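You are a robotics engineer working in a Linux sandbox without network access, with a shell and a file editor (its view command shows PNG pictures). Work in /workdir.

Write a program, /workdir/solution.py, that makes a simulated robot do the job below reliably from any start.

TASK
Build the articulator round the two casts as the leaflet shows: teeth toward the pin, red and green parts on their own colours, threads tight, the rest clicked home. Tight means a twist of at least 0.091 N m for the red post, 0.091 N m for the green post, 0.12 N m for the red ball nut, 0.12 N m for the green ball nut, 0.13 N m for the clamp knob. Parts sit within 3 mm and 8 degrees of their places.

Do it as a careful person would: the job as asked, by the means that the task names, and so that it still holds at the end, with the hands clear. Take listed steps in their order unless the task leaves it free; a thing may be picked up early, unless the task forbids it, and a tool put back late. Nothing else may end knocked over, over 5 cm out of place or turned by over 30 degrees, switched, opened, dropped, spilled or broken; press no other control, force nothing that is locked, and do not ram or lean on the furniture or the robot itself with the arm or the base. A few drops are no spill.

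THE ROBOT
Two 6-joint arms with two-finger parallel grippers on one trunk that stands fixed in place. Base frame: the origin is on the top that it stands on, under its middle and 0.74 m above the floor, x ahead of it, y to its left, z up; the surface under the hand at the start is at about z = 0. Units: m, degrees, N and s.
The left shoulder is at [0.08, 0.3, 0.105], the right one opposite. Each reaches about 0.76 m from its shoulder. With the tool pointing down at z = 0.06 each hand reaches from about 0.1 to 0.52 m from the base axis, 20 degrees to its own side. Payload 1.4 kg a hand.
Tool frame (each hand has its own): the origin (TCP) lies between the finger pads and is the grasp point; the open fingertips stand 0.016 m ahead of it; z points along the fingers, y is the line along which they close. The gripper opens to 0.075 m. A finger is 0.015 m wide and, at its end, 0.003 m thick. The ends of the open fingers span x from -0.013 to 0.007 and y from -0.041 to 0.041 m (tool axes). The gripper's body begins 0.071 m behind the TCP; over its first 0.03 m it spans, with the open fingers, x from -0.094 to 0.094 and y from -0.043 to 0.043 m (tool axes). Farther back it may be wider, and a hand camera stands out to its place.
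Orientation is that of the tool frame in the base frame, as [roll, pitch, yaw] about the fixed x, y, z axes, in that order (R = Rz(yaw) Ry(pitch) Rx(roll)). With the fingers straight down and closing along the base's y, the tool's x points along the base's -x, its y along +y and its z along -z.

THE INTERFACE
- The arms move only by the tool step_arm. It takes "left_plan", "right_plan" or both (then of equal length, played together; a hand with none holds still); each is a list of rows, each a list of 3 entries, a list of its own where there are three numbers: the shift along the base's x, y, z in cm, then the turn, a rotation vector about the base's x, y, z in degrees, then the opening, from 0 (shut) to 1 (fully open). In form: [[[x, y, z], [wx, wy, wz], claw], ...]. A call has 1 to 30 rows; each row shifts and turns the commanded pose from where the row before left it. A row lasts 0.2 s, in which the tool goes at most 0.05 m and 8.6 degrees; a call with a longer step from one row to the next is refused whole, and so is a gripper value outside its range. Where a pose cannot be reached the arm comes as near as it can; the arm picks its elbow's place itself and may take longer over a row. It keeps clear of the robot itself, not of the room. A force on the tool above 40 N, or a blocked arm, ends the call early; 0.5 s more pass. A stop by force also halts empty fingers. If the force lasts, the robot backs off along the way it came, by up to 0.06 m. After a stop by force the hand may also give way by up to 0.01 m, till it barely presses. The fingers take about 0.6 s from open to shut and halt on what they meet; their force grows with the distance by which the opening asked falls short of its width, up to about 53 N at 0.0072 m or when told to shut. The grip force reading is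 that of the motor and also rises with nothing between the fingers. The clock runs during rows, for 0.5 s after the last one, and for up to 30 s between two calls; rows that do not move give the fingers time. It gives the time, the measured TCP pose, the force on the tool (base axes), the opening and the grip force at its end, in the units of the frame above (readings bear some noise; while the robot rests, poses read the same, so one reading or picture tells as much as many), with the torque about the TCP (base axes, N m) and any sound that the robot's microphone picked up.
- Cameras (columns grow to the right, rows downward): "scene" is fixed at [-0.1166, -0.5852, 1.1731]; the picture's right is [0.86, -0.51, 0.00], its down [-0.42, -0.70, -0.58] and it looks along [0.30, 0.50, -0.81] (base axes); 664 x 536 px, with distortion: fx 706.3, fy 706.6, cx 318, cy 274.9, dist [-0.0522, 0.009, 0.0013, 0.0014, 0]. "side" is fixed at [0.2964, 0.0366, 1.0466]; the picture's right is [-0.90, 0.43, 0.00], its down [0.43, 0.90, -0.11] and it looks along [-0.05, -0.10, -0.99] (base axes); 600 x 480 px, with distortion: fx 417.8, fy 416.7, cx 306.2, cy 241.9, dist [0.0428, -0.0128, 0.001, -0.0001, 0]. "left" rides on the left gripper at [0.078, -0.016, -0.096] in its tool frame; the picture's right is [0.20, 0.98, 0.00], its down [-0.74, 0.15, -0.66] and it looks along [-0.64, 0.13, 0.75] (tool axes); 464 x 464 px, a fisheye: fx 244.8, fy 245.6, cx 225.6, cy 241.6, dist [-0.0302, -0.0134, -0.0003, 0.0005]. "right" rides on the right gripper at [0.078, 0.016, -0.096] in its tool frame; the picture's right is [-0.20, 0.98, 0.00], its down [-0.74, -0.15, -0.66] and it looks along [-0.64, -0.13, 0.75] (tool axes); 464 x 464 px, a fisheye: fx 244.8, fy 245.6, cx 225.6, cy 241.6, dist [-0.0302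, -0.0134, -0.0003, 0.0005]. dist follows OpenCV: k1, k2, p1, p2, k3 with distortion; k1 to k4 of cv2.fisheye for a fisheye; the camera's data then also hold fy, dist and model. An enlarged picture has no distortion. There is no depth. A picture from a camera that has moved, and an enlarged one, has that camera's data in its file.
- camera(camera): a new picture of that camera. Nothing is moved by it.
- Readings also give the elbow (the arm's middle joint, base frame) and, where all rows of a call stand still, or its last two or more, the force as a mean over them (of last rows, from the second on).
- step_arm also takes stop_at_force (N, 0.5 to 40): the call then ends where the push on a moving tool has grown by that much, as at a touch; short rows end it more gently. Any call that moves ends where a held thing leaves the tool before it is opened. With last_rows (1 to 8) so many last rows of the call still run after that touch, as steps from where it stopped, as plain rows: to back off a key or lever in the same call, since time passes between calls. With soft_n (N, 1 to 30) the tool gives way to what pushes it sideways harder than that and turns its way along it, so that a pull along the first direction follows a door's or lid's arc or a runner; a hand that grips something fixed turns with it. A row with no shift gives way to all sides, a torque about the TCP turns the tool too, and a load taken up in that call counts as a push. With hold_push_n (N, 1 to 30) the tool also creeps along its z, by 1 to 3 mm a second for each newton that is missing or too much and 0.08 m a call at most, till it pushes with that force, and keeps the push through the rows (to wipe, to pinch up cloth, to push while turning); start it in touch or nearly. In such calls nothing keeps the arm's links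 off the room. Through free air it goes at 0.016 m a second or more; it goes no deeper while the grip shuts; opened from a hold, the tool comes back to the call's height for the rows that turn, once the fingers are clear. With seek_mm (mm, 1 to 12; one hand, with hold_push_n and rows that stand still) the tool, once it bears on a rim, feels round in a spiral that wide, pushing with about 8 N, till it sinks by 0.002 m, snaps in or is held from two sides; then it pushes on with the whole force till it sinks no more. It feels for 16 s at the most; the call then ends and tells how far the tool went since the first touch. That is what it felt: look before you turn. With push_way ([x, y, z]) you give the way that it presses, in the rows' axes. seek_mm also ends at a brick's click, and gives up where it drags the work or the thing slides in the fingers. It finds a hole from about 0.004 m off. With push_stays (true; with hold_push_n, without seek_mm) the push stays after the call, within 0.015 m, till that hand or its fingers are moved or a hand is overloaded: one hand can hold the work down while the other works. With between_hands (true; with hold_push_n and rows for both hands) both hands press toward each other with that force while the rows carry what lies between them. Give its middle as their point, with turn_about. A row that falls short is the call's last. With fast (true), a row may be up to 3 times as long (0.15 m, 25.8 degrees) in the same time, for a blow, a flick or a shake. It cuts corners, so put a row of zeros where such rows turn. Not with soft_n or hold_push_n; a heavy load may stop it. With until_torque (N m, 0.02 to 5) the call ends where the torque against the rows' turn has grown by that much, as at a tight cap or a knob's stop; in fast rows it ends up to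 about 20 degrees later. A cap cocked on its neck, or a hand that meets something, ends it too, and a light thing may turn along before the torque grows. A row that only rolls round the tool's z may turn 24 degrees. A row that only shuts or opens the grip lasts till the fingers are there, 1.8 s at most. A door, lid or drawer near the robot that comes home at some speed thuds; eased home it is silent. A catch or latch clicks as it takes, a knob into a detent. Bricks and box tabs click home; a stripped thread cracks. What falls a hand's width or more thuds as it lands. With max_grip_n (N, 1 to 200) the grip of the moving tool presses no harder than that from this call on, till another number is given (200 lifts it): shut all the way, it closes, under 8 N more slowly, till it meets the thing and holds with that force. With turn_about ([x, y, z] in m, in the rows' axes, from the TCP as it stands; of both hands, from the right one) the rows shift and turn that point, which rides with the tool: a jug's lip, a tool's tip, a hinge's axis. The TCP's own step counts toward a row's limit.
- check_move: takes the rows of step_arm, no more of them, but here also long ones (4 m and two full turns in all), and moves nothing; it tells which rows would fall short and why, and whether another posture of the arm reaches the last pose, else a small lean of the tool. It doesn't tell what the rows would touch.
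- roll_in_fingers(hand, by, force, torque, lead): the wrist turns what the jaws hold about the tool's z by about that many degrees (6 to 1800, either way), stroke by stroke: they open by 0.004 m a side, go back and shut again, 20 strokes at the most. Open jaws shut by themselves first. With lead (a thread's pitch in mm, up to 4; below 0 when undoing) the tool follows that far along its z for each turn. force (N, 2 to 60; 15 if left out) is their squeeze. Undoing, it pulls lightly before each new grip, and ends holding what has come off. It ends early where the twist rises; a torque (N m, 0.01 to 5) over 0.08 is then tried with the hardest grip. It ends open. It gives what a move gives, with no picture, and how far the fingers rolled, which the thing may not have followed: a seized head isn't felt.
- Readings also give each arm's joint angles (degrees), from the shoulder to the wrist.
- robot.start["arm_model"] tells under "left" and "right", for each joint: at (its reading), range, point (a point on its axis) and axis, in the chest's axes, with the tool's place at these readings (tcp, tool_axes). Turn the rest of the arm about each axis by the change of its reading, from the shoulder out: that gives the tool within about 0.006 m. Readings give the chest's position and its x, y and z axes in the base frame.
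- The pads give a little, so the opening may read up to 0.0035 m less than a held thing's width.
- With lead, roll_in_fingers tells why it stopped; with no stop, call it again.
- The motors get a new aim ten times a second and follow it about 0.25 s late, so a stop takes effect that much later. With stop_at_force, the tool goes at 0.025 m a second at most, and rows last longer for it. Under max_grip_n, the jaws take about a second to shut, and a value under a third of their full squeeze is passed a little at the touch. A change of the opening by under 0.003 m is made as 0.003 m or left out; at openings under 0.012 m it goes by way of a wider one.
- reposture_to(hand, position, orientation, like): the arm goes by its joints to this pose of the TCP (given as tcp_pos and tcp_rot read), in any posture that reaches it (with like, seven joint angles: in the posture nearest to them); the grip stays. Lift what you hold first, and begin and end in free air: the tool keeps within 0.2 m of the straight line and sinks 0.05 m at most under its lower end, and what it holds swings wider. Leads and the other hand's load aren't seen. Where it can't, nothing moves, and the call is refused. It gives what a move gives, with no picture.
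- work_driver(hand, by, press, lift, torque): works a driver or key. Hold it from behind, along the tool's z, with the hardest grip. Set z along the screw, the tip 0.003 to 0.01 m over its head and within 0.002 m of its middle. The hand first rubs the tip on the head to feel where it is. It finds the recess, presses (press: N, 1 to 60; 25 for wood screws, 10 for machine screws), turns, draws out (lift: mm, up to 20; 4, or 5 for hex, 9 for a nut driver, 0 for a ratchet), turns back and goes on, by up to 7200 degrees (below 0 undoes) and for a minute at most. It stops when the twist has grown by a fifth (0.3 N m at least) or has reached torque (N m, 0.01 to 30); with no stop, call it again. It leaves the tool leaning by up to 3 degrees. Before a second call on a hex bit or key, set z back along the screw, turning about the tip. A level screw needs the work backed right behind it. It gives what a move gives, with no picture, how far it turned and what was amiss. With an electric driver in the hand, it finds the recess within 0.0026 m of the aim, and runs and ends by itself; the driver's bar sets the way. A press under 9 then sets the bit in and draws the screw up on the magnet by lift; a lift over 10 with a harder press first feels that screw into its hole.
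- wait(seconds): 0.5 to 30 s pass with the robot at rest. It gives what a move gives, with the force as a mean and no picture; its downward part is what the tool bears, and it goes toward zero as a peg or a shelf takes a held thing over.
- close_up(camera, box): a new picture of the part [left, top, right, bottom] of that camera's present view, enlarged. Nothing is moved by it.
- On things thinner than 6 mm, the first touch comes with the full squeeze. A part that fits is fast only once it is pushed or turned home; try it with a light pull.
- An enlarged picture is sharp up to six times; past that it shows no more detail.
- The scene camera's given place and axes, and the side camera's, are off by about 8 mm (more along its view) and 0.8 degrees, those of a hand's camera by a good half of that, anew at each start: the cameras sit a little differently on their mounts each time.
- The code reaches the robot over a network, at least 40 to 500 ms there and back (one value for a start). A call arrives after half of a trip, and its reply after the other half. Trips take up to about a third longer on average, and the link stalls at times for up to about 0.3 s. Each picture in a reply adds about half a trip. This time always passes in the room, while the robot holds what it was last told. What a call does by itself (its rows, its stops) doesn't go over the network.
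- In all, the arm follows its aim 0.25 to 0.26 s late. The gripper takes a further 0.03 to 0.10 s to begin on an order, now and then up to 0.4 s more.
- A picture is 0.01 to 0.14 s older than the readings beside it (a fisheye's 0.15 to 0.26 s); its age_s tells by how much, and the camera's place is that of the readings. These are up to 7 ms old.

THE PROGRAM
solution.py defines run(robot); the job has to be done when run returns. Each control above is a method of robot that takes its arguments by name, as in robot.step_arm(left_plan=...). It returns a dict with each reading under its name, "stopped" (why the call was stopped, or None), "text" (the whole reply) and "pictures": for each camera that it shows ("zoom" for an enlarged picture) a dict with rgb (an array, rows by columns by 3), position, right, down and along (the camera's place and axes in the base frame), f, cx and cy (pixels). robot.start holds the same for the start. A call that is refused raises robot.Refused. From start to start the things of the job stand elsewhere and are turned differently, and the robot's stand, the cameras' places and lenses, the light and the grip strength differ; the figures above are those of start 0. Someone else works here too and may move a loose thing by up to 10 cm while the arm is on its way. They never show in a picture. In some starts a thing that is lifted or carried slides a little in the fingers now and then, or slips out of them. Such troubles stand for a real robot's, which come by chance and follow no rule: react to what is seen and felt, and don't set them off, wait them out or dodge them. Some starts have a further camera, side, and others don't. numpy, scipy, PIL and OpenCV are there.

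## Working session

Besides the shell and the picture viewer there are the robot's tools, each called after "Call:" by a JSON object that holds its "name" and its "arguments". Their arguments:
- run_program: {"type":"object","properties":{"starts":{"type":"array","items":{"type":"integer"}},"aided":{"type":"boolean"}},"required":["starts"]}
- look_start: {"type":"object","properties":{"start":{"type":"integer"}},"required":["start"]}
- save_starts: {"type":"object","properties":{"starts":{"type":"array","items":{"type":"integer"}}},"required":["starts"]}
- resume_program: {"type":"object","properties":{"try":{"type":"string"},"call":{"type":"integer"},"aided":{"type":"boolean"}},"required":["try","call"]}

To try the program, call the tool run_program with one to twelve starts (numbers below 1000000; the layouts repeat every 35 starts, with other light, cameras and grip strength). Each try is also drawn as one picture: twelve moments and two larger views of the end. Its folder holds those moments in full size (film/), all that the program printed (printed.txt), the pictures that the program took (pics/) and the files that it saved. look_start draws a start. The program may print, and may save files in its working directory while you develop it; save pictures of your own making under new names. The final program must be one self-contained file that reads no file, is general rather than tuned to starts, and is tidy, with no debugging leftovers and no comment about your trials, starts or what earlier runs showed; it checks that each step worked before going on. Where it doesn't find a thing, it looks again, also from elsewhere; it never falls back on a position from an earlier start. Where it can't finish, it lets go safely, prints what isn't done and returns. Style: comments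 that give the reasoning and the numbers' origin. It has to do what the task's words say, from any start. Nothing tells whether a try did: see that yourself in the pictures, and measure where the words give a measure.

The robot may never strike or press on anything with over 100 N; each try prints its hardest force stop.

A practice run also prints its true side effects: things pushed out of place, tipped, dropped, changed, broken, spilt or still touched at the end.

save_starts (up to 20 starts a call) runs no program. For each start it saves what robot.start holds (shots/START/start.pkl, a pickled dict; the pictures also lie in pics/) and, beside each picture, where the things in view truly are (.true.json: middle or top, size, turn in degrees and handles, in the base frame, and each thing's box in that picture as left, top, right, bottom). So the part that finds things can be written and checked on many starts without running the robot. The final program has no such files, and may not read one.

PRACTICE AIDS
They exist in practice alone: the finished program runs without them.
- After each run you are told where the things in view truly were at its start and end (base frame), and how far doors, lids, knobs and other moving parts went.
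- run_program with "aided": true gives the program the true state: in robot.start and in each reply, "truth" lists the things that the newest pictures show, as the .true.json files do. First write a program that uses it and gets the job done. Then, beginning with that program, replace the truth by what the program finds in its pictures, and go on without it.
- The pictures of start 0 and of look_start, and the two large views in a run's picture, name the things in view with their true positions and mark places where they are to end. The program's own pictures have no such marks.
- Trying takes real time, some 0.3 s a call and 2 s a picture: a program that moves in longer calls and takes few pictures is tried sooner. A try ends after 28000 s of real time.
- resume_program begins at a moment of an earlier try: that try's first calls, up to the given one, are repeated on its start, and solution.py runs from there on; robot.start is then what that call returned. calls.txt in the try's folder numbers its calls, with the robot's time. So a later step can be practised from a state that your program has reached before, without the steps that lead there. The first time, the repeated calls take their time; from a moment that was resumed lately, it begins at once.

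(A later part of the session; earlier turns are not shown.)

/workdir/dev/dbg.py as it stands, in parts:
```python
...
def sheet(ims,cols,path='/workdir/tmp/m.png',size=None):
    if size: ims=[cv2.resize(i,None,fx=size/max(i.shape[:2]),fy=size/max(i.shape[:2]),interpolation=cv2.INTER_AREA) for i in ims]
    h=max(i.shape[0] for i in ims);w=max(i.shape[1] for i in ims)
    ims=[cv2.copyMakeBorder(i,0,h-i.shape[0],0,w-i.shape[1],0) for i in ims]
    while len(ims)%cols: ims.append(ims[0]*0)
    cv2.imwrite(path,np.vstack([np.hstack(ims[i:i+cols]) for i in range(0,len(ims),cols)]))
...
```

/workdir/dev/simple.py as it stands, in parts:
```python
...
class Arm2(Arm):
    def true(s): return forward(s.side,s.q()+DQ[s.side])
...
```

Call:
{"name": "run_program", "arguments": {"starts": [3,6,13,22,23,27,31,8]}}

```text
start 3: the program ran to its end; ended at 151 s after 150 calls; force stops 0; side effects: none; picture: runs/017_start3/film.png
truly, at the start (base frame, m): lower articulator frame middle [0.3, -0.27, 0.014], turned -90.0 degrees; black mounting plate middle [0.29, -0.057, 0.007], turned -69.0 degrees; yellow lower cast middle [0.066, -0.127, 0.017], turned -172.0 degrees; blue upper cast middle [0.281, -0.447, 0.021], turned 52.0 degrees; orange mounting plate middle [0.146, -0.409, 0.015], turned 168.0 degrees; cross bar middle [0.482, -0.296, 0.004], turned 67.0 degrees; upper articulator frame middle [0.426, -0.123, 0.01], turned 96.0 degrees; guide pin middle [0.414, -0.554, 0.061], turned -90.0 degrees; pin table middle [0.059, -0.468, 0.005], turned -50.0 degrees; red post middle [0.414, -0.386, 0.05], turned -90.0 degrees; green post middle [0.414, -0.428, 0.05], turned -90.0 degrees; red ball nut middle [0.454, -0.281, 0.008], turned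 171.0 degrees; green ball nut middle [0.404, -0.333, 0.009], turned -159.0 degrees; clamp knob middle [0.453, -0.318, 0.01], turned 66.0 degrees; joint cap middle [0.473, -0.608, 0.006], turned 54.0 degrees; joint cap middle [0.49, -0.436, 0.006], turned 45.0 degrees
truly, at the end (base frame, m): lower articulator frame middle [0.3, -0.27, 0.014], turned -90.0 degrees; black mounting plate middle [0.29, -0.057, 0.007], turned -69.0 degrees; yellow lower cast middle [0.066, -0.127, 0.017], turned -172.0 degrees; blue upper cast middle [0.281, -0.447, 0.021], turned 52.0 degrees; orange mounting plate middle [0.146, -0.409, 0.015], turned 168.0 degrees; cross bar middle [0.482, -0.296, 0.004], turned 67.0 degrees; upper articulator frame middle [0.426, -0.123, 0.01], turned 96.0 degrees; guide pin middle [0.414, -0.554, 0.061], turned -90.0 degrees; pin table middle [0.059, -0.468, 0.005], turned -50.0 degrees; red post middle [0.414, -0.386, 0.05], turned -90.0 degrees; green post middle [0.414, -0.428, 0.05], turned -90.0 degrees; red ball nut middle [0.454, -0.281, 0.008], turned 171.0 degrees; green ball nut middle [0.404, -0.333, 0.009], turned -159.0 degrees; clamp knob middle [0.453, -0.318, 0.01], turned 66.0 degrees; joint cap middle [0.473, -0.608, 0.006], turned 54.0 degrees; joint cap middle [0.49, -0.436, 0.006], turned 45.0 degrees
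dict_values([(np.float64(0.9148609431430562), np.float64(94.25)), (np.float64(0.8823727886177214), np.float64(91.0))])
6.2 [0.  0.5 0.3]
dict_values([(np.float64(0.8526422896197505), np.float64(90.0)), (np.float64(0.9644854524056484), np.float64(92.0))])
11.6 [ 0.  -0.5  0.3]
151.4 114

start 6: the program ran to its end; ended at 152 s after 139 calls; force stops 0; side effects: none; picture: runs/017_start6/film.png
truly, at the start (base frame, m): lower articulator frame middle [0.313, -0.267, 0.014], turned -91.0 degrees; black mounting plate middle [0.306, -0.14, 0.007], turned 47.0 degrees; yellow lower cast middle [0.12, -0.16, 0.017], turned -56.0 degrees; blue upper cast middle [0.276, -0.497, 0.021], turned 62.0 degrees; orange mounting plate middle [0.185, -0.289, 0.015], turned 68.0 degrees; cross bar middle [0.459, -0.294, 0.004], turned 137.0 degrees; upper articulator frame middle [0.403, -0.002, 0.01], turned -2.0 degrees; guide pin middle [0.421, -0.565, 0.061], turned -94.0 degrees; pin table middle [0.558, -0.615, 0.005], turned -176.0 degrees; red post middle [0.431, -0.397, 0.05], turned -94.0 degrees; green post middle [0.429, -0.439, 0.05], turned -94.0 degrees; red ball nut middle [0.446, -0.339, 0.009], turned 161.0 degrees; green ball nut middle [0.249, -0.564, 0.009], turned 73.0 degrees; clamp knob middle [0.495, -0.561, 0.007], turned -172.0 degrees; joint cap middle [0.321, -0.551, 0.006], turned -163.0 degrees; joint cap middle [0.102, -0.495, 0.006], turned -171.0 degrees
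truly, at the end (base frame, m): lower articulator frame middle [0.313, -0.267, 0.014], turned -91.0 degrees; black mounting plate middle [0.306, -0.14, 0.007], turned 47.0 degrees; yellow lower cast middle [0.12, -0.16, 0.017], turned -56.0 degrees; blue upper cast middle [0.276, -0.497, 0.021], turned 62.0 degrees; orange mounting plate middle [0.185, -0.289, 0.015], turned 68.0 degrees; cross bar middle [0.459, -0.294, 0.004], turned 137.0 degrees; upper articulator frame middle [0.403, -0.002, 0.01], turned -2.0 degrees; guide pin middle [0.421, -0.565, 0.061], turned -94.0 degrees; pin table middle [0.558, -0.615, 0.005], turned -176.0 degrees; red post middle [0.431, -0.397, 0.05], turned -94.0 degrees; green post middle [0.429, -0.439, 0.05], turned -94.0 degrees; red ball nut middle [0.446, -0.339, 0.009], turned 161.0 degrees; green ball nut middle [0.249, -0.564, 0.009], turned 73.0 degrees; clamp knob middle [0.495, -0.561, 0.007], turned -172.0 degrees; joint cap middle [0.321, -0.551, 0.006], turned -163.0 degrees; joint cap middle [0.102, -0.495, 0.006], turned -171.0 degrees
dict_values([(np.float64(0.9221703827539369), np.float64(93.0)), (np.float64(0.8984135526104255), np.float64(88.25))])
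6.3 [0.  0.5 0.3]
dict_values([(np.float64(0.8054011327474305), np.float64(87.5)), (np.float64(0.8465078577004128), np.float64(93.75))])
11.7 [ 0.  -0.5  0.3]
152.1 103

start 13: the program ran to its end; ended at 135 s after 150 calls; force stops 0; side effects: none; picture: runs/017_start13/film.png
truly, at the start (base frame, m): lower articulator frame middle [0.33, 0.238, 0.014], turned -93.0 degrees; black mounting plate middle [0.09, 0.497, 0.007], turned 142.0 degrees; yellow lower cast middle [0.177, 0.389, 0.017], turned 60.0 degrees; blue upper cast middle [0.183, 0.091, 0.021], turned 101.0 degrees; orange mounting plate middle [0.286, 0.107, 0.015], turned -118.0 degrees; cross bar middle [0.461, 0.271, 0.004], turned -113.0 degrees; upper articulator frame middle [0.391, 0.413, 0.01], turned -89.0 degrees; guide pin middle [0.414, -0.054, 0.061], turned -90.0 degrees; pin table middle [0.161, -0.021, 0.005], turned 69.0 degrees; red post middle [0.414, 0.114, 0.05], turned -90.0 degrees; green post middle [0.414, 0.072, 0.05], turned -90.0 degrees; red ball nut middle [0.202, 0.194, 0.009], turned 178.0 degrees; green ball nut middle [0.495, 0.214, 0.009], turned 149.0 degrees; clamp knob middle [0.449, 0.293, 0.01], turned 115.0 degrees; joint cap middle [0.474, 0.019, 0.006], turned -101.0 degrees; joint cap middle [0.297, 0.036, 0.006], turned -24.0 degrees
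truly, at the end (base frame, m): lower articulator frame middle [0.33, 0.238, 0.014], turned -93.0 degrees; black mounting plate middle [0.09, 0.497, 0.007], turned 142.0 degrees; yellow lower cast middle [0.177, 0.389, 0.017], turned 60.0 degrees; blue upper cast middle [0.183, 0.091, 0.021], turned 101.0 degrees; orange mounting plate middle [0.286, 0.107, 0.015], turned -118.0 degrees; cross bar middle [0.461, 0.271, 0.004], turned -113.0 degrees; upper articulator frame middle [0.391, 0.413, 0.01], turned -89.0 degrees; guide pin middle [0.414, -0.054, 0.061], turned -90.0 degrees; pin table middle [0.161, -0.021, 0.005], turned 69.0 degrees; red post middle [0.414, 0.114, 0.05], turned -90.0 degrees; green post middle [0.414, 0.072, 0.05], turned -90.0 degrees; red ball nut middle [0.202, 0.194, 0.009], turned 178.0 degrees; green ball nut middle [0.495, 0.214, 0.009], turned 149.0 degrees; clamp knob middle [0.449, 0.293, 0.01], turned 115.0 degrees; joint cap middle [0.474, 0.019, 0.006], turned -101.0 degrees; joint cap middle [0.297, 0.036, 0.006], turned -24.0 degrees
dict_values([(np.float64(0.8127050733997538), np.float64(98.75)), (np.float64(0.8781745408244713), np.float64(88.0))])
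6.0 [0.  0.5 0.3]
dict_values([(np.float64(0.8618223842063779), np.float64(89.5)), (np.float64(0.9026342292880719), np.float64(94.0))])
11.8 [ 0.  -0.5  0.3]
134.6 114

start 22: the program ran to its end; ended at 147 s after 156 calls; force stops 0; side effects: none; picture: runs/017_start22/film.png
truly, at the start (base frame, m): lower articulator frame middle [0.309, 0.132, 0.014], turned -87.0 degrees; black mounting plate middle [0.206, 0.256, 0.007], turned -119.0 degrees; yellow lower cast middle [0.159, 0.403, 0.017], turned 111.0 degrees; blue upper cast middle [0.082, -0.081, 0.021], turned 62.0 degrees; orange mounting plate middle [0.255, -0.026, 0.015], turned -90.0 degrees; cross bar middle [0.488, -0.037, 0.004], turned 97.0 degrees; upper articulator frame middle [0.361, 0.318, 0.01], turned -93.0 degrees; guide pin middle [0.414, -0.154, 0.061], turned -90.0 degrees; pin table middle [0.444, -0.105, 0.01], turned -68.0 degrees; red post middle [0.414, 0.014, 0.05], turned -90.0 degrees; green post middle [0.414, -0.028, 0.05], turned -90.0 degrees; red ball nut middle [0.447, 0.051, 0.009], turned 174.0 degrees; green ball nut middle [0.491, -0.205, 0.009], turned 68.0 degrees; clamp knob middle [0.134, 0.104, 0.007], turned -139.0 degrees; joint cap middle [0.288, -0.094, 0.006], turned -160.0 degrees; joint cap middle [0.467, 0.153, 0.006], turned -98.0 degrees
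truly, at the end (base frame, m): lower articulator frame middle [0.309, 0.132, 0.014], turned -87.0 degrees; black mounting plate middle [0.206, 0.256, 0.007], turned -119.0 degrees; yellow lower cast middle [0.159, 0.403, 0.017], turned 111.0 degrees; blue upper cast middle [0.082, -0.081, 0.021], turned 62.0 degrees; orange mounting plate middle [0.255, -0.026, 0.015], turned -90.0 degrees; cross bar middle [0.488, -0.037, 0.004], turned 97.0 degrees; upper articulator frame middle [0.361, 0.318, 0.01], turned -93.0 degrees; guide pin middle [0.414, -0.154, 0.061], turned -90.0 degrees; pin table middle [0.444, -0.105, 0.01], turned -68.0 degrees; red post middle [0.414, 0.014, 0.05], turned -90.0 degrees; green post middle [0.414, -0.028, 0.05], turned -90.0 degrees; red ball nut middle [0.447, 0.051, 0.009], turned 174.0 degrees; green ball nut middle [0.491, -0.205, 0.009], turned 68.0 degrees; clamp knob middle [0.134, 0.104, 0.007], turned -139.0 degrees; joint cap middle [0.288, -0.094, 0.006], turned -160.0 degrees; joint cap middle [0.467, 0.153, 0.006], turned -98.0 degrees
dict_values([(np.float64(0.9031212329268009), np.float64(93.5)), (np.float64(0.9049264091804488), np.float64(87.5))])
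6.1 [0.  0.5 0.3]
dict_values([(np.float64(0.8515092826735209), np.float64(89.5)), (np.float64(0.9020276362225825), np.float64(97.25))])
12.2 [ 0.  -0.5  0.3]
147.1 120

start 23: the program ran to its end; ended at 162 s after 154 calls; force stops 0; side effects: none; picture: runs/017_start23/film.png
truly, at the start (base frame, m): lower articulator frame middle [0.25, 0.126, 0.014], turned -4.0 degrees; black mounting plate middle [0.196, 0.252, 0.007], turned 89.0 degrees; yellow lower cast middle [0.295, 0.277, 0.017], turned -159.0 degrees; blue upper cast middle [0.142, -0.051, 0.021], turned 2.0 degrees; orange mounting plate middle [0.241, -0.036, 0.015], turned 8.0 degrees; cross bar middle [0.453, 0.062, 0.004], turned -174.0 degrees; upper articulator frame middle [0.433, 0.27, 0.01], turned -92.0 degrees; guide pin middle [0.407, -0.159, 0.061], turned -88.0 degrees; pin table middle [0.232, -0.117, 0.005], turned 52.0 degrees; red post middle [0.401, 0.008, 0.05], turned -88.0 degrees; green post middle [0.402, -0.034, 0.05], turned -88.0 degrees; red ball nut middle [0.494, 0.06, 0.017], turned 66.0 degrees; green ball nut middle [0.41, 0.174, 0.009], turned 25.0 degrees; clamp knob middle [0.496, 0.012, 0.007], turned -68.0 degrees; joint cap middle [0.417, 0.109, 0.006], turned 12.0 degrees; joint cap middle [0.362, 0.11, 0.006], turned 83.0 degrees
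truly, at the end (base frame, m): lower articulator frame middle [0.25, 0.126, 0.014], turned -4.0 degrees; black mounting plate middle [0.196, 0.252, 0.007], turned 89.0 degrees; yellow lower cast middle [0.295, 0.277, 0.017], turned -159.0 degrees; blue upper cast middle [0.142, -0.051, 0.021], turned 2.0 degrees; orange mounting plate middle [0.241, -0.036, 0.015], turned 8.0 degrees; cross bar middle [0.453, 0.062, 0.004], turned -174.0 degrees; upper articulator frame middle [0.433, 0.27, 0.01], turned -92.0 degrees; guide pin middle [0.407, -0.159, 0.061], turned -88.0 degrees; pin table middle [0.232, -0.117, 0.005], turned 52.0 degrees; red post middle [0.401, 0.008, 0.05], turned -88.0 degrees; green post middle [0.402, -0.034, 0.05], turned -88.0 degrees; red ball nut middle [0.494, 0.06, 0.017], turned 66.0 degrees; green ball nut middle [0.41, 0.174, 0.009], turned 25.0 degrees; clamp knob middle [0.496, 0.012, 0.007], turned -68.0 degrees; joint cap middle [0.417, 0.109, 0.006], turned 12.0 degrees; joint cap middle [0.362, 0.11, 0.006], turned 83.0 degrees
dict_values([(np.float64(0.8543708588542055), np.float64(92.0)), (np.float64(0.8837031275146484), np.float64(92.0))])
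6.0 [0.  0.5 0.3]
dict_values([(np.float64(0.8897385602311251), np.float64(94.25)), (np.float64(0.8779612768500332), np.float64(92.75))])
12.1 [ 0.  -0.5  0.3]
161.4 118

start 27: the program ran to its end; ended at 140 s after 157 calls; force stops 0; side effects: none; picture: runs/017_start27/film.png
truly, at the start (base frame, m): lower articulator frame middle [0.339, 0.03, 0.014], turned -94.0 degrees; black mounting plate middle [0.094, 0.16, 0.007], turned 177.0 degrees; yellow lower cast middle [0.167, 0.07, 0.017], turned -166.0 degrees; blue upper cast middle [0.563, -0.303, 0.021], turned 103.0 degrees; orange mounting plate middle [0.285, -0.263, 0.015], turned -94.0 degrees; cross bar middle [0.47, 0.055, 0.004], turned 113.0 degrees; upper articulator frame middle [0.392, 0.202, 0.01], turned -88.0 degrees; guide pin middle [0.398, -0.258, 0.061], turned -93.0 degrees; pin table middle [0.24, 0.168, 0.005], turned 94.0 degrees; red post middle [0.406, -0.091, 0.05], turned -93.0 degrees; green post middle [0.404, -0.132, 0.05], turned -93.0 degrees; red ball nut middle [0.287, 0.183, 0.009], turned 172.0 degrees; green ball nut middle [0.242, -0.093, 0.009], turned -65.0 degrees; clamp knob middle [0.196, -0.1, 0.007], turned -56.0 degrees; joint cap middle [0.337, -0.067, 0.011], turned 124.0 degrees; joint cap middle [0.465, -0.061, 0.006], turned -36.0 degrees
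truly, at the end (base frame, m): lower articulator frame middle [0.339, 0.03, 0.014], turned -94.0 degrees; black mounting plate middle [0.094, 0.16, 0.007], turned 177.0 degrees; yellow lower cast middle [0.167, 0.07, 0.017], turned -166.0 degrees; blue upper cast middle [0.563, -0.303, 0.021], turned 103.0 degrees; orange mounting plate middle [0.285, -0.263, 0.015], turned -94.0 degrees; cross bar middle [0.47, 0.055, 0.004], turned 113.0 degrees; upper articulator frame middle [0.392, 0.202, 0.01], turned -88.0 degrees; guide pin middle [0.398, -0.258, 0.061], turned -93.0 degrees; pin table middle [0.24, 0.168, 0.005], turned 94.0 degrees; red post middle [0.406, -0.091, 0.05], turned -93.0 degrees; green post middle [0.404, -0.132, 0.05], turned -93.0 degrees; red ball nut middle [0.287, 0.183, 0.009], turned 172.0 degrees; green ball nut middle [0.242, -0.093, 0.009], turned -65.0 degrees; clamp knob middle [0.196, -0.1, 0.007], turned -56.0 degrees; joint cap middle [0.337, -0.067, 0.011], turned 124.0 degrees; joint cap middle [0.465, -0.061, 0.006], turned -36.0 degrees
dict_values([(np.float64(0.9153580055620957), np.float64(96.75)), (np.float64(0.8736373309351657), np.float64(87.25))])
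6.0 [0.  0.5 0.3]
dict_values([(np.float64(0.8374794814076629), np.float64(89.25)), (np.float64(0.9282539772740077), np.float64(92.25))])
12.1 [ 0.  -0.5  0.3]
139.6 121

start 31: the program ran to its end; ended at 116 s after 150 calls; force stops 0; side effects: none; picture: runs/017_start31/film.png
truly, at the start (base frame, m): lower articulator frame middle [0.265, -0.019, 0.014], turned -91.0 degrees; black mounting plate middle [0.103, 0.042, 0.007], turned -139.0 degrees; yellow lower cast middle [0.192, 0.207, 0.017], turned -5.0 degrees; blue upper cast middle [0.056, -0.149, 0.021], turned -40.0 degrees; orange mounting plate middle [0.415, -0.277, 0.015], turned 170.0 degrees; cross bar middle [0.407, 0.007, 0.004], turned -97.0 degrees; upper articulator frame middle [0.328, 0.174, 0.01], turned -95.0 degrees; guide pin middle [0.339, -0.316, 0.061], turned -88.0 degrees; pin table middle [0.169, -0.144, 0.005], turned -172.0 degrees; red post middle [0.333, -0.148, 0.05], turned -88.0 degrees; green post middle [0.334, -0.19, 0.05], turned -88.0 degrees; red ball nut middle [0.208, 0.081, 0.009], turned -119.0 degrees; green ball nut middle [0.383, 0.03, 0.008], turned 179.0 degrees; clamp knob middle [0.399, -0.365, 0.007], turned -28.0 degrees; joint cap middle [0.398, -0.147, 0.006], turned 116.0 degrees; joint cap middle [0.312, -0.238, 0.016], turned -127.0 degrees
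truly, at the end (base frame, m): lower articulator frame middle [0.265, -0.019, 0.014], turned -91.0 degrees; black mounting plate middle [0.103, 0.042, 0.007], turned -139.0 degrees; yellow lower cast middle [0.192, 0.207, 0.017], turned -5.0 degrees; blue upper cast middle [0.056, -0.149, 0.021], turned -40.0 degrees; orange mounting plate middle [0.415, -0.277, 0.015], turned 170.0 degrees; cross bar middle [0.407, 0.007, 0.004], turned -97.0 degrees; upper articulator frame middle [0.328, 0.174, 0.01], turned -95.0 degrees; guide pin middle [0.339, -0.316, 0.061], turned -88.0 degrees; pin table middle [0.169, -0.144, 0.005], turned -172.0 degrees; red post middle [0.333, -0.148, 0.05], turned -88.0 degrees; green post middle [0.334, -0.19, 0.05], turned -88.0 degrees; red ball nut middle [0.208, 0.081, 0.009], turned -119.0 degrees; green ball nut middle [0.383, 0.03, 0.008], turned 179.0 degrees; clamp knob middle [0.399, -0.365, 0.007], turned -28.0 degrees; joint cap middle [0.398, -0.147, 0.006], turned 116.0 degrees; joint cap middle [0.312, -0.238, 0.016], turned -127.0 degrees
dict_values([(np.float64(0.8508017531031469), np.float64(96.5)), (np.float64(0.9156842782217363), np.float64(86.5))])
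5.0 [0.  0.5 0.3]
dict_values([(np.float64(0.9302244311367621), np.float64(92.5)), (np.float64(0.8245737711329305), np.float64(95.5))])
10.7 [ 0.  -0.5  0.3]
115.9 114

start 8: the program ran to its end; ended at 147 s after 159 calls; force stops 0; side effects: none; picture: runs/017_start8/film.png
truly, at the start (base frame, m): lower articulator frame middle [0.281, 0.135, 0.014], turned -90.0 degrees; black mounting plate middle [0.079, 0.129, 0.007], turned -104.0 degrees; yellow lower cast middle [0.234, 0.336, 0.017], turned -5.0 degrees; blue upper cast middle [0.135, -0.136, 0.021], turned -22.0 degrees; orange mounting plate middle [0.219, 0.007, 0.015], turned -152.0 degrees; cross bar middle [0.452, 0.122, 0.004], turned -60.0 degrees; upper articulator frame middle [0.359, 0.298, 0.01], turned -178.0 degrees; guide pin middle [0.414, -0.154, 0.061], turned -90.0 degrees; pin table middle [0.471, 0.043, 0.005], turned -129.0 degrees; red post middle [0.414, 0.014, 0.05], turned -90.0 degrees; green post middle [0.414, -0.028, 0.05], turned -90.0 degrees; red ball nut middle [0.372, -0.112, 0.019], turned 123.0 degrees; green ball nut middle [0.311, -0.089, 0.009], turned 98.0 degrees; clamp knob middle [0.445, 0.15, 0.015], turned 23.0 degrees; joint cap middle [0.471, -0.149, 0.006], turned -100.0 degrees; joint cap middle [0.319, -0.017, 0.006], turned -55.0 degrees
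truly, at the end (base frame, m): lower articulator frame middle [0.281, 0.135, 0.014], turned -90.0 degrees; black mounting plate middle [0.079, 0.129, 0.007], turned -104.0 degrees; yellow lower cast middle [0.234, 0.336, 0.017], turned -5.0 degrees; blue upper cast middle [0.135, -0.136, 0.021], turned -22.0 degrees; orange mounting plate middle [0.219, 0.007, 0.015], turned -152.0 degrees; cross bar middle [0.452, 0.122, 0.004], turned -60.0 degrees; upper articulator frame middle [0.359, 0.298, 0.01], turned -178.0 degrees; guide pin middle [0.414, -0.154, 0.061], turned -90.0 degrees; pin table middle [0.471, 0.043, 0.005], turned -129.0 degrees; red post middle [0.414, 0.014, 0.05], turned -90.0 degrees; green post middle [0.414, -0.028, 0.05], turned -90.0 degrees; red ball nut middle [0.372, -0.112, 0.019], turned 123.0 degrees; green ball nut middle [0.311, -0.089, 0.009], turned 98.0 degrees; clamp knob middle [0.445, 0.15, 0.015], turned 23.0 degrees; joint cap middle [0.471, -0.149, 0.006], turned -100.0 degrees; joint cap middle [0.319, -0.017, 0.006], turned -55.0 degrees
dict_values([(np.float64(0.9057686175779414), np.float64(93.75)), (np.float64(0.9248476759056589), np.float64(90.0))])
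6.1 [0.  0.5 0.3]
dict_values([(np.float64(0.8455610038530221), np.float64(84.25)), (np.float64(0.8948828696943009), np.float64(95.25))])
12.0 [ 0.  -0.5  0.3]
147.1 123
```

```bash
cd /workdir; cat > dev/sv.py <<'E'
import sys,json,glob,time; sys.path.insert(0,'/workdir/dev')
from dbg import *
STARTS=[3,6,13,22,23,27,31,8]
def load(s):
    st,log=pickle.load(open(f'/workdir/runs/017_start{s}/survey.pkl','rb'))
    for l in log: l['get']=(lambda l=l:cv2.imdecode(l['png'],1))
    return st,log
def truth(s):
    th={}
    for f in glob.glob(f'/workdir/shots/{s}/pics/*.true.json'):
        for t in json.load(open(f))['things']: th[(t['name'],tuple(t['centre']))]=t
    return list(th.values())
E
python3 - <<'E'
import sys; sys.path.insert(0,'/workdir/dev')
from sv import *
ims=[]
for s,idx in((3,None),(22,None)):
    st,log=load(s)
    for cam,tag,k in(('right','whole',9),('right','tile',9),('right','tile',12),('scene','tile',8),('left','whole',10),('left','tile',12)):
        L=[l for l in log if l['cam']==cam and l['tag']==tag];l=L[min(k,len(L)-1)];ims.append(l['get']()[...,::-1].copy());print(s,cam,tag,len(L),l.get('at'),round(l['f']))
sheet(ims,4,size=400)
E
```

```text
3 right whole 15 [ 0.39 -0.25  0.  ] 245
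3 right tile 15 [ 0.39 -0.25  0.  ] 411
3 right tile 15 [ 0.39 -0.08  0.  ] 372
3 scene tile 22 [ 0.04 -0.25  0.  ] 2267
3 left whole 15 [0.21 0.26 0.  ] 245
3 left tile 15 [0.39 0.09 0.  ] 386
22 right whole 15 [ 0.39 -0.25  0.  ] 245
22 right tile 15 [ 0.39 -0.25  0.  ] 458
22 right tile 15 [ 0.39 -0.08  0.  ] 413
22 scene tile 26 [ 0.39 -0.08  0.  ] 1658
22 left whole 15 [0.21 0.26 0.  ] 245
22 left tile 15 [0.39 0.09 0.  ] 377
```

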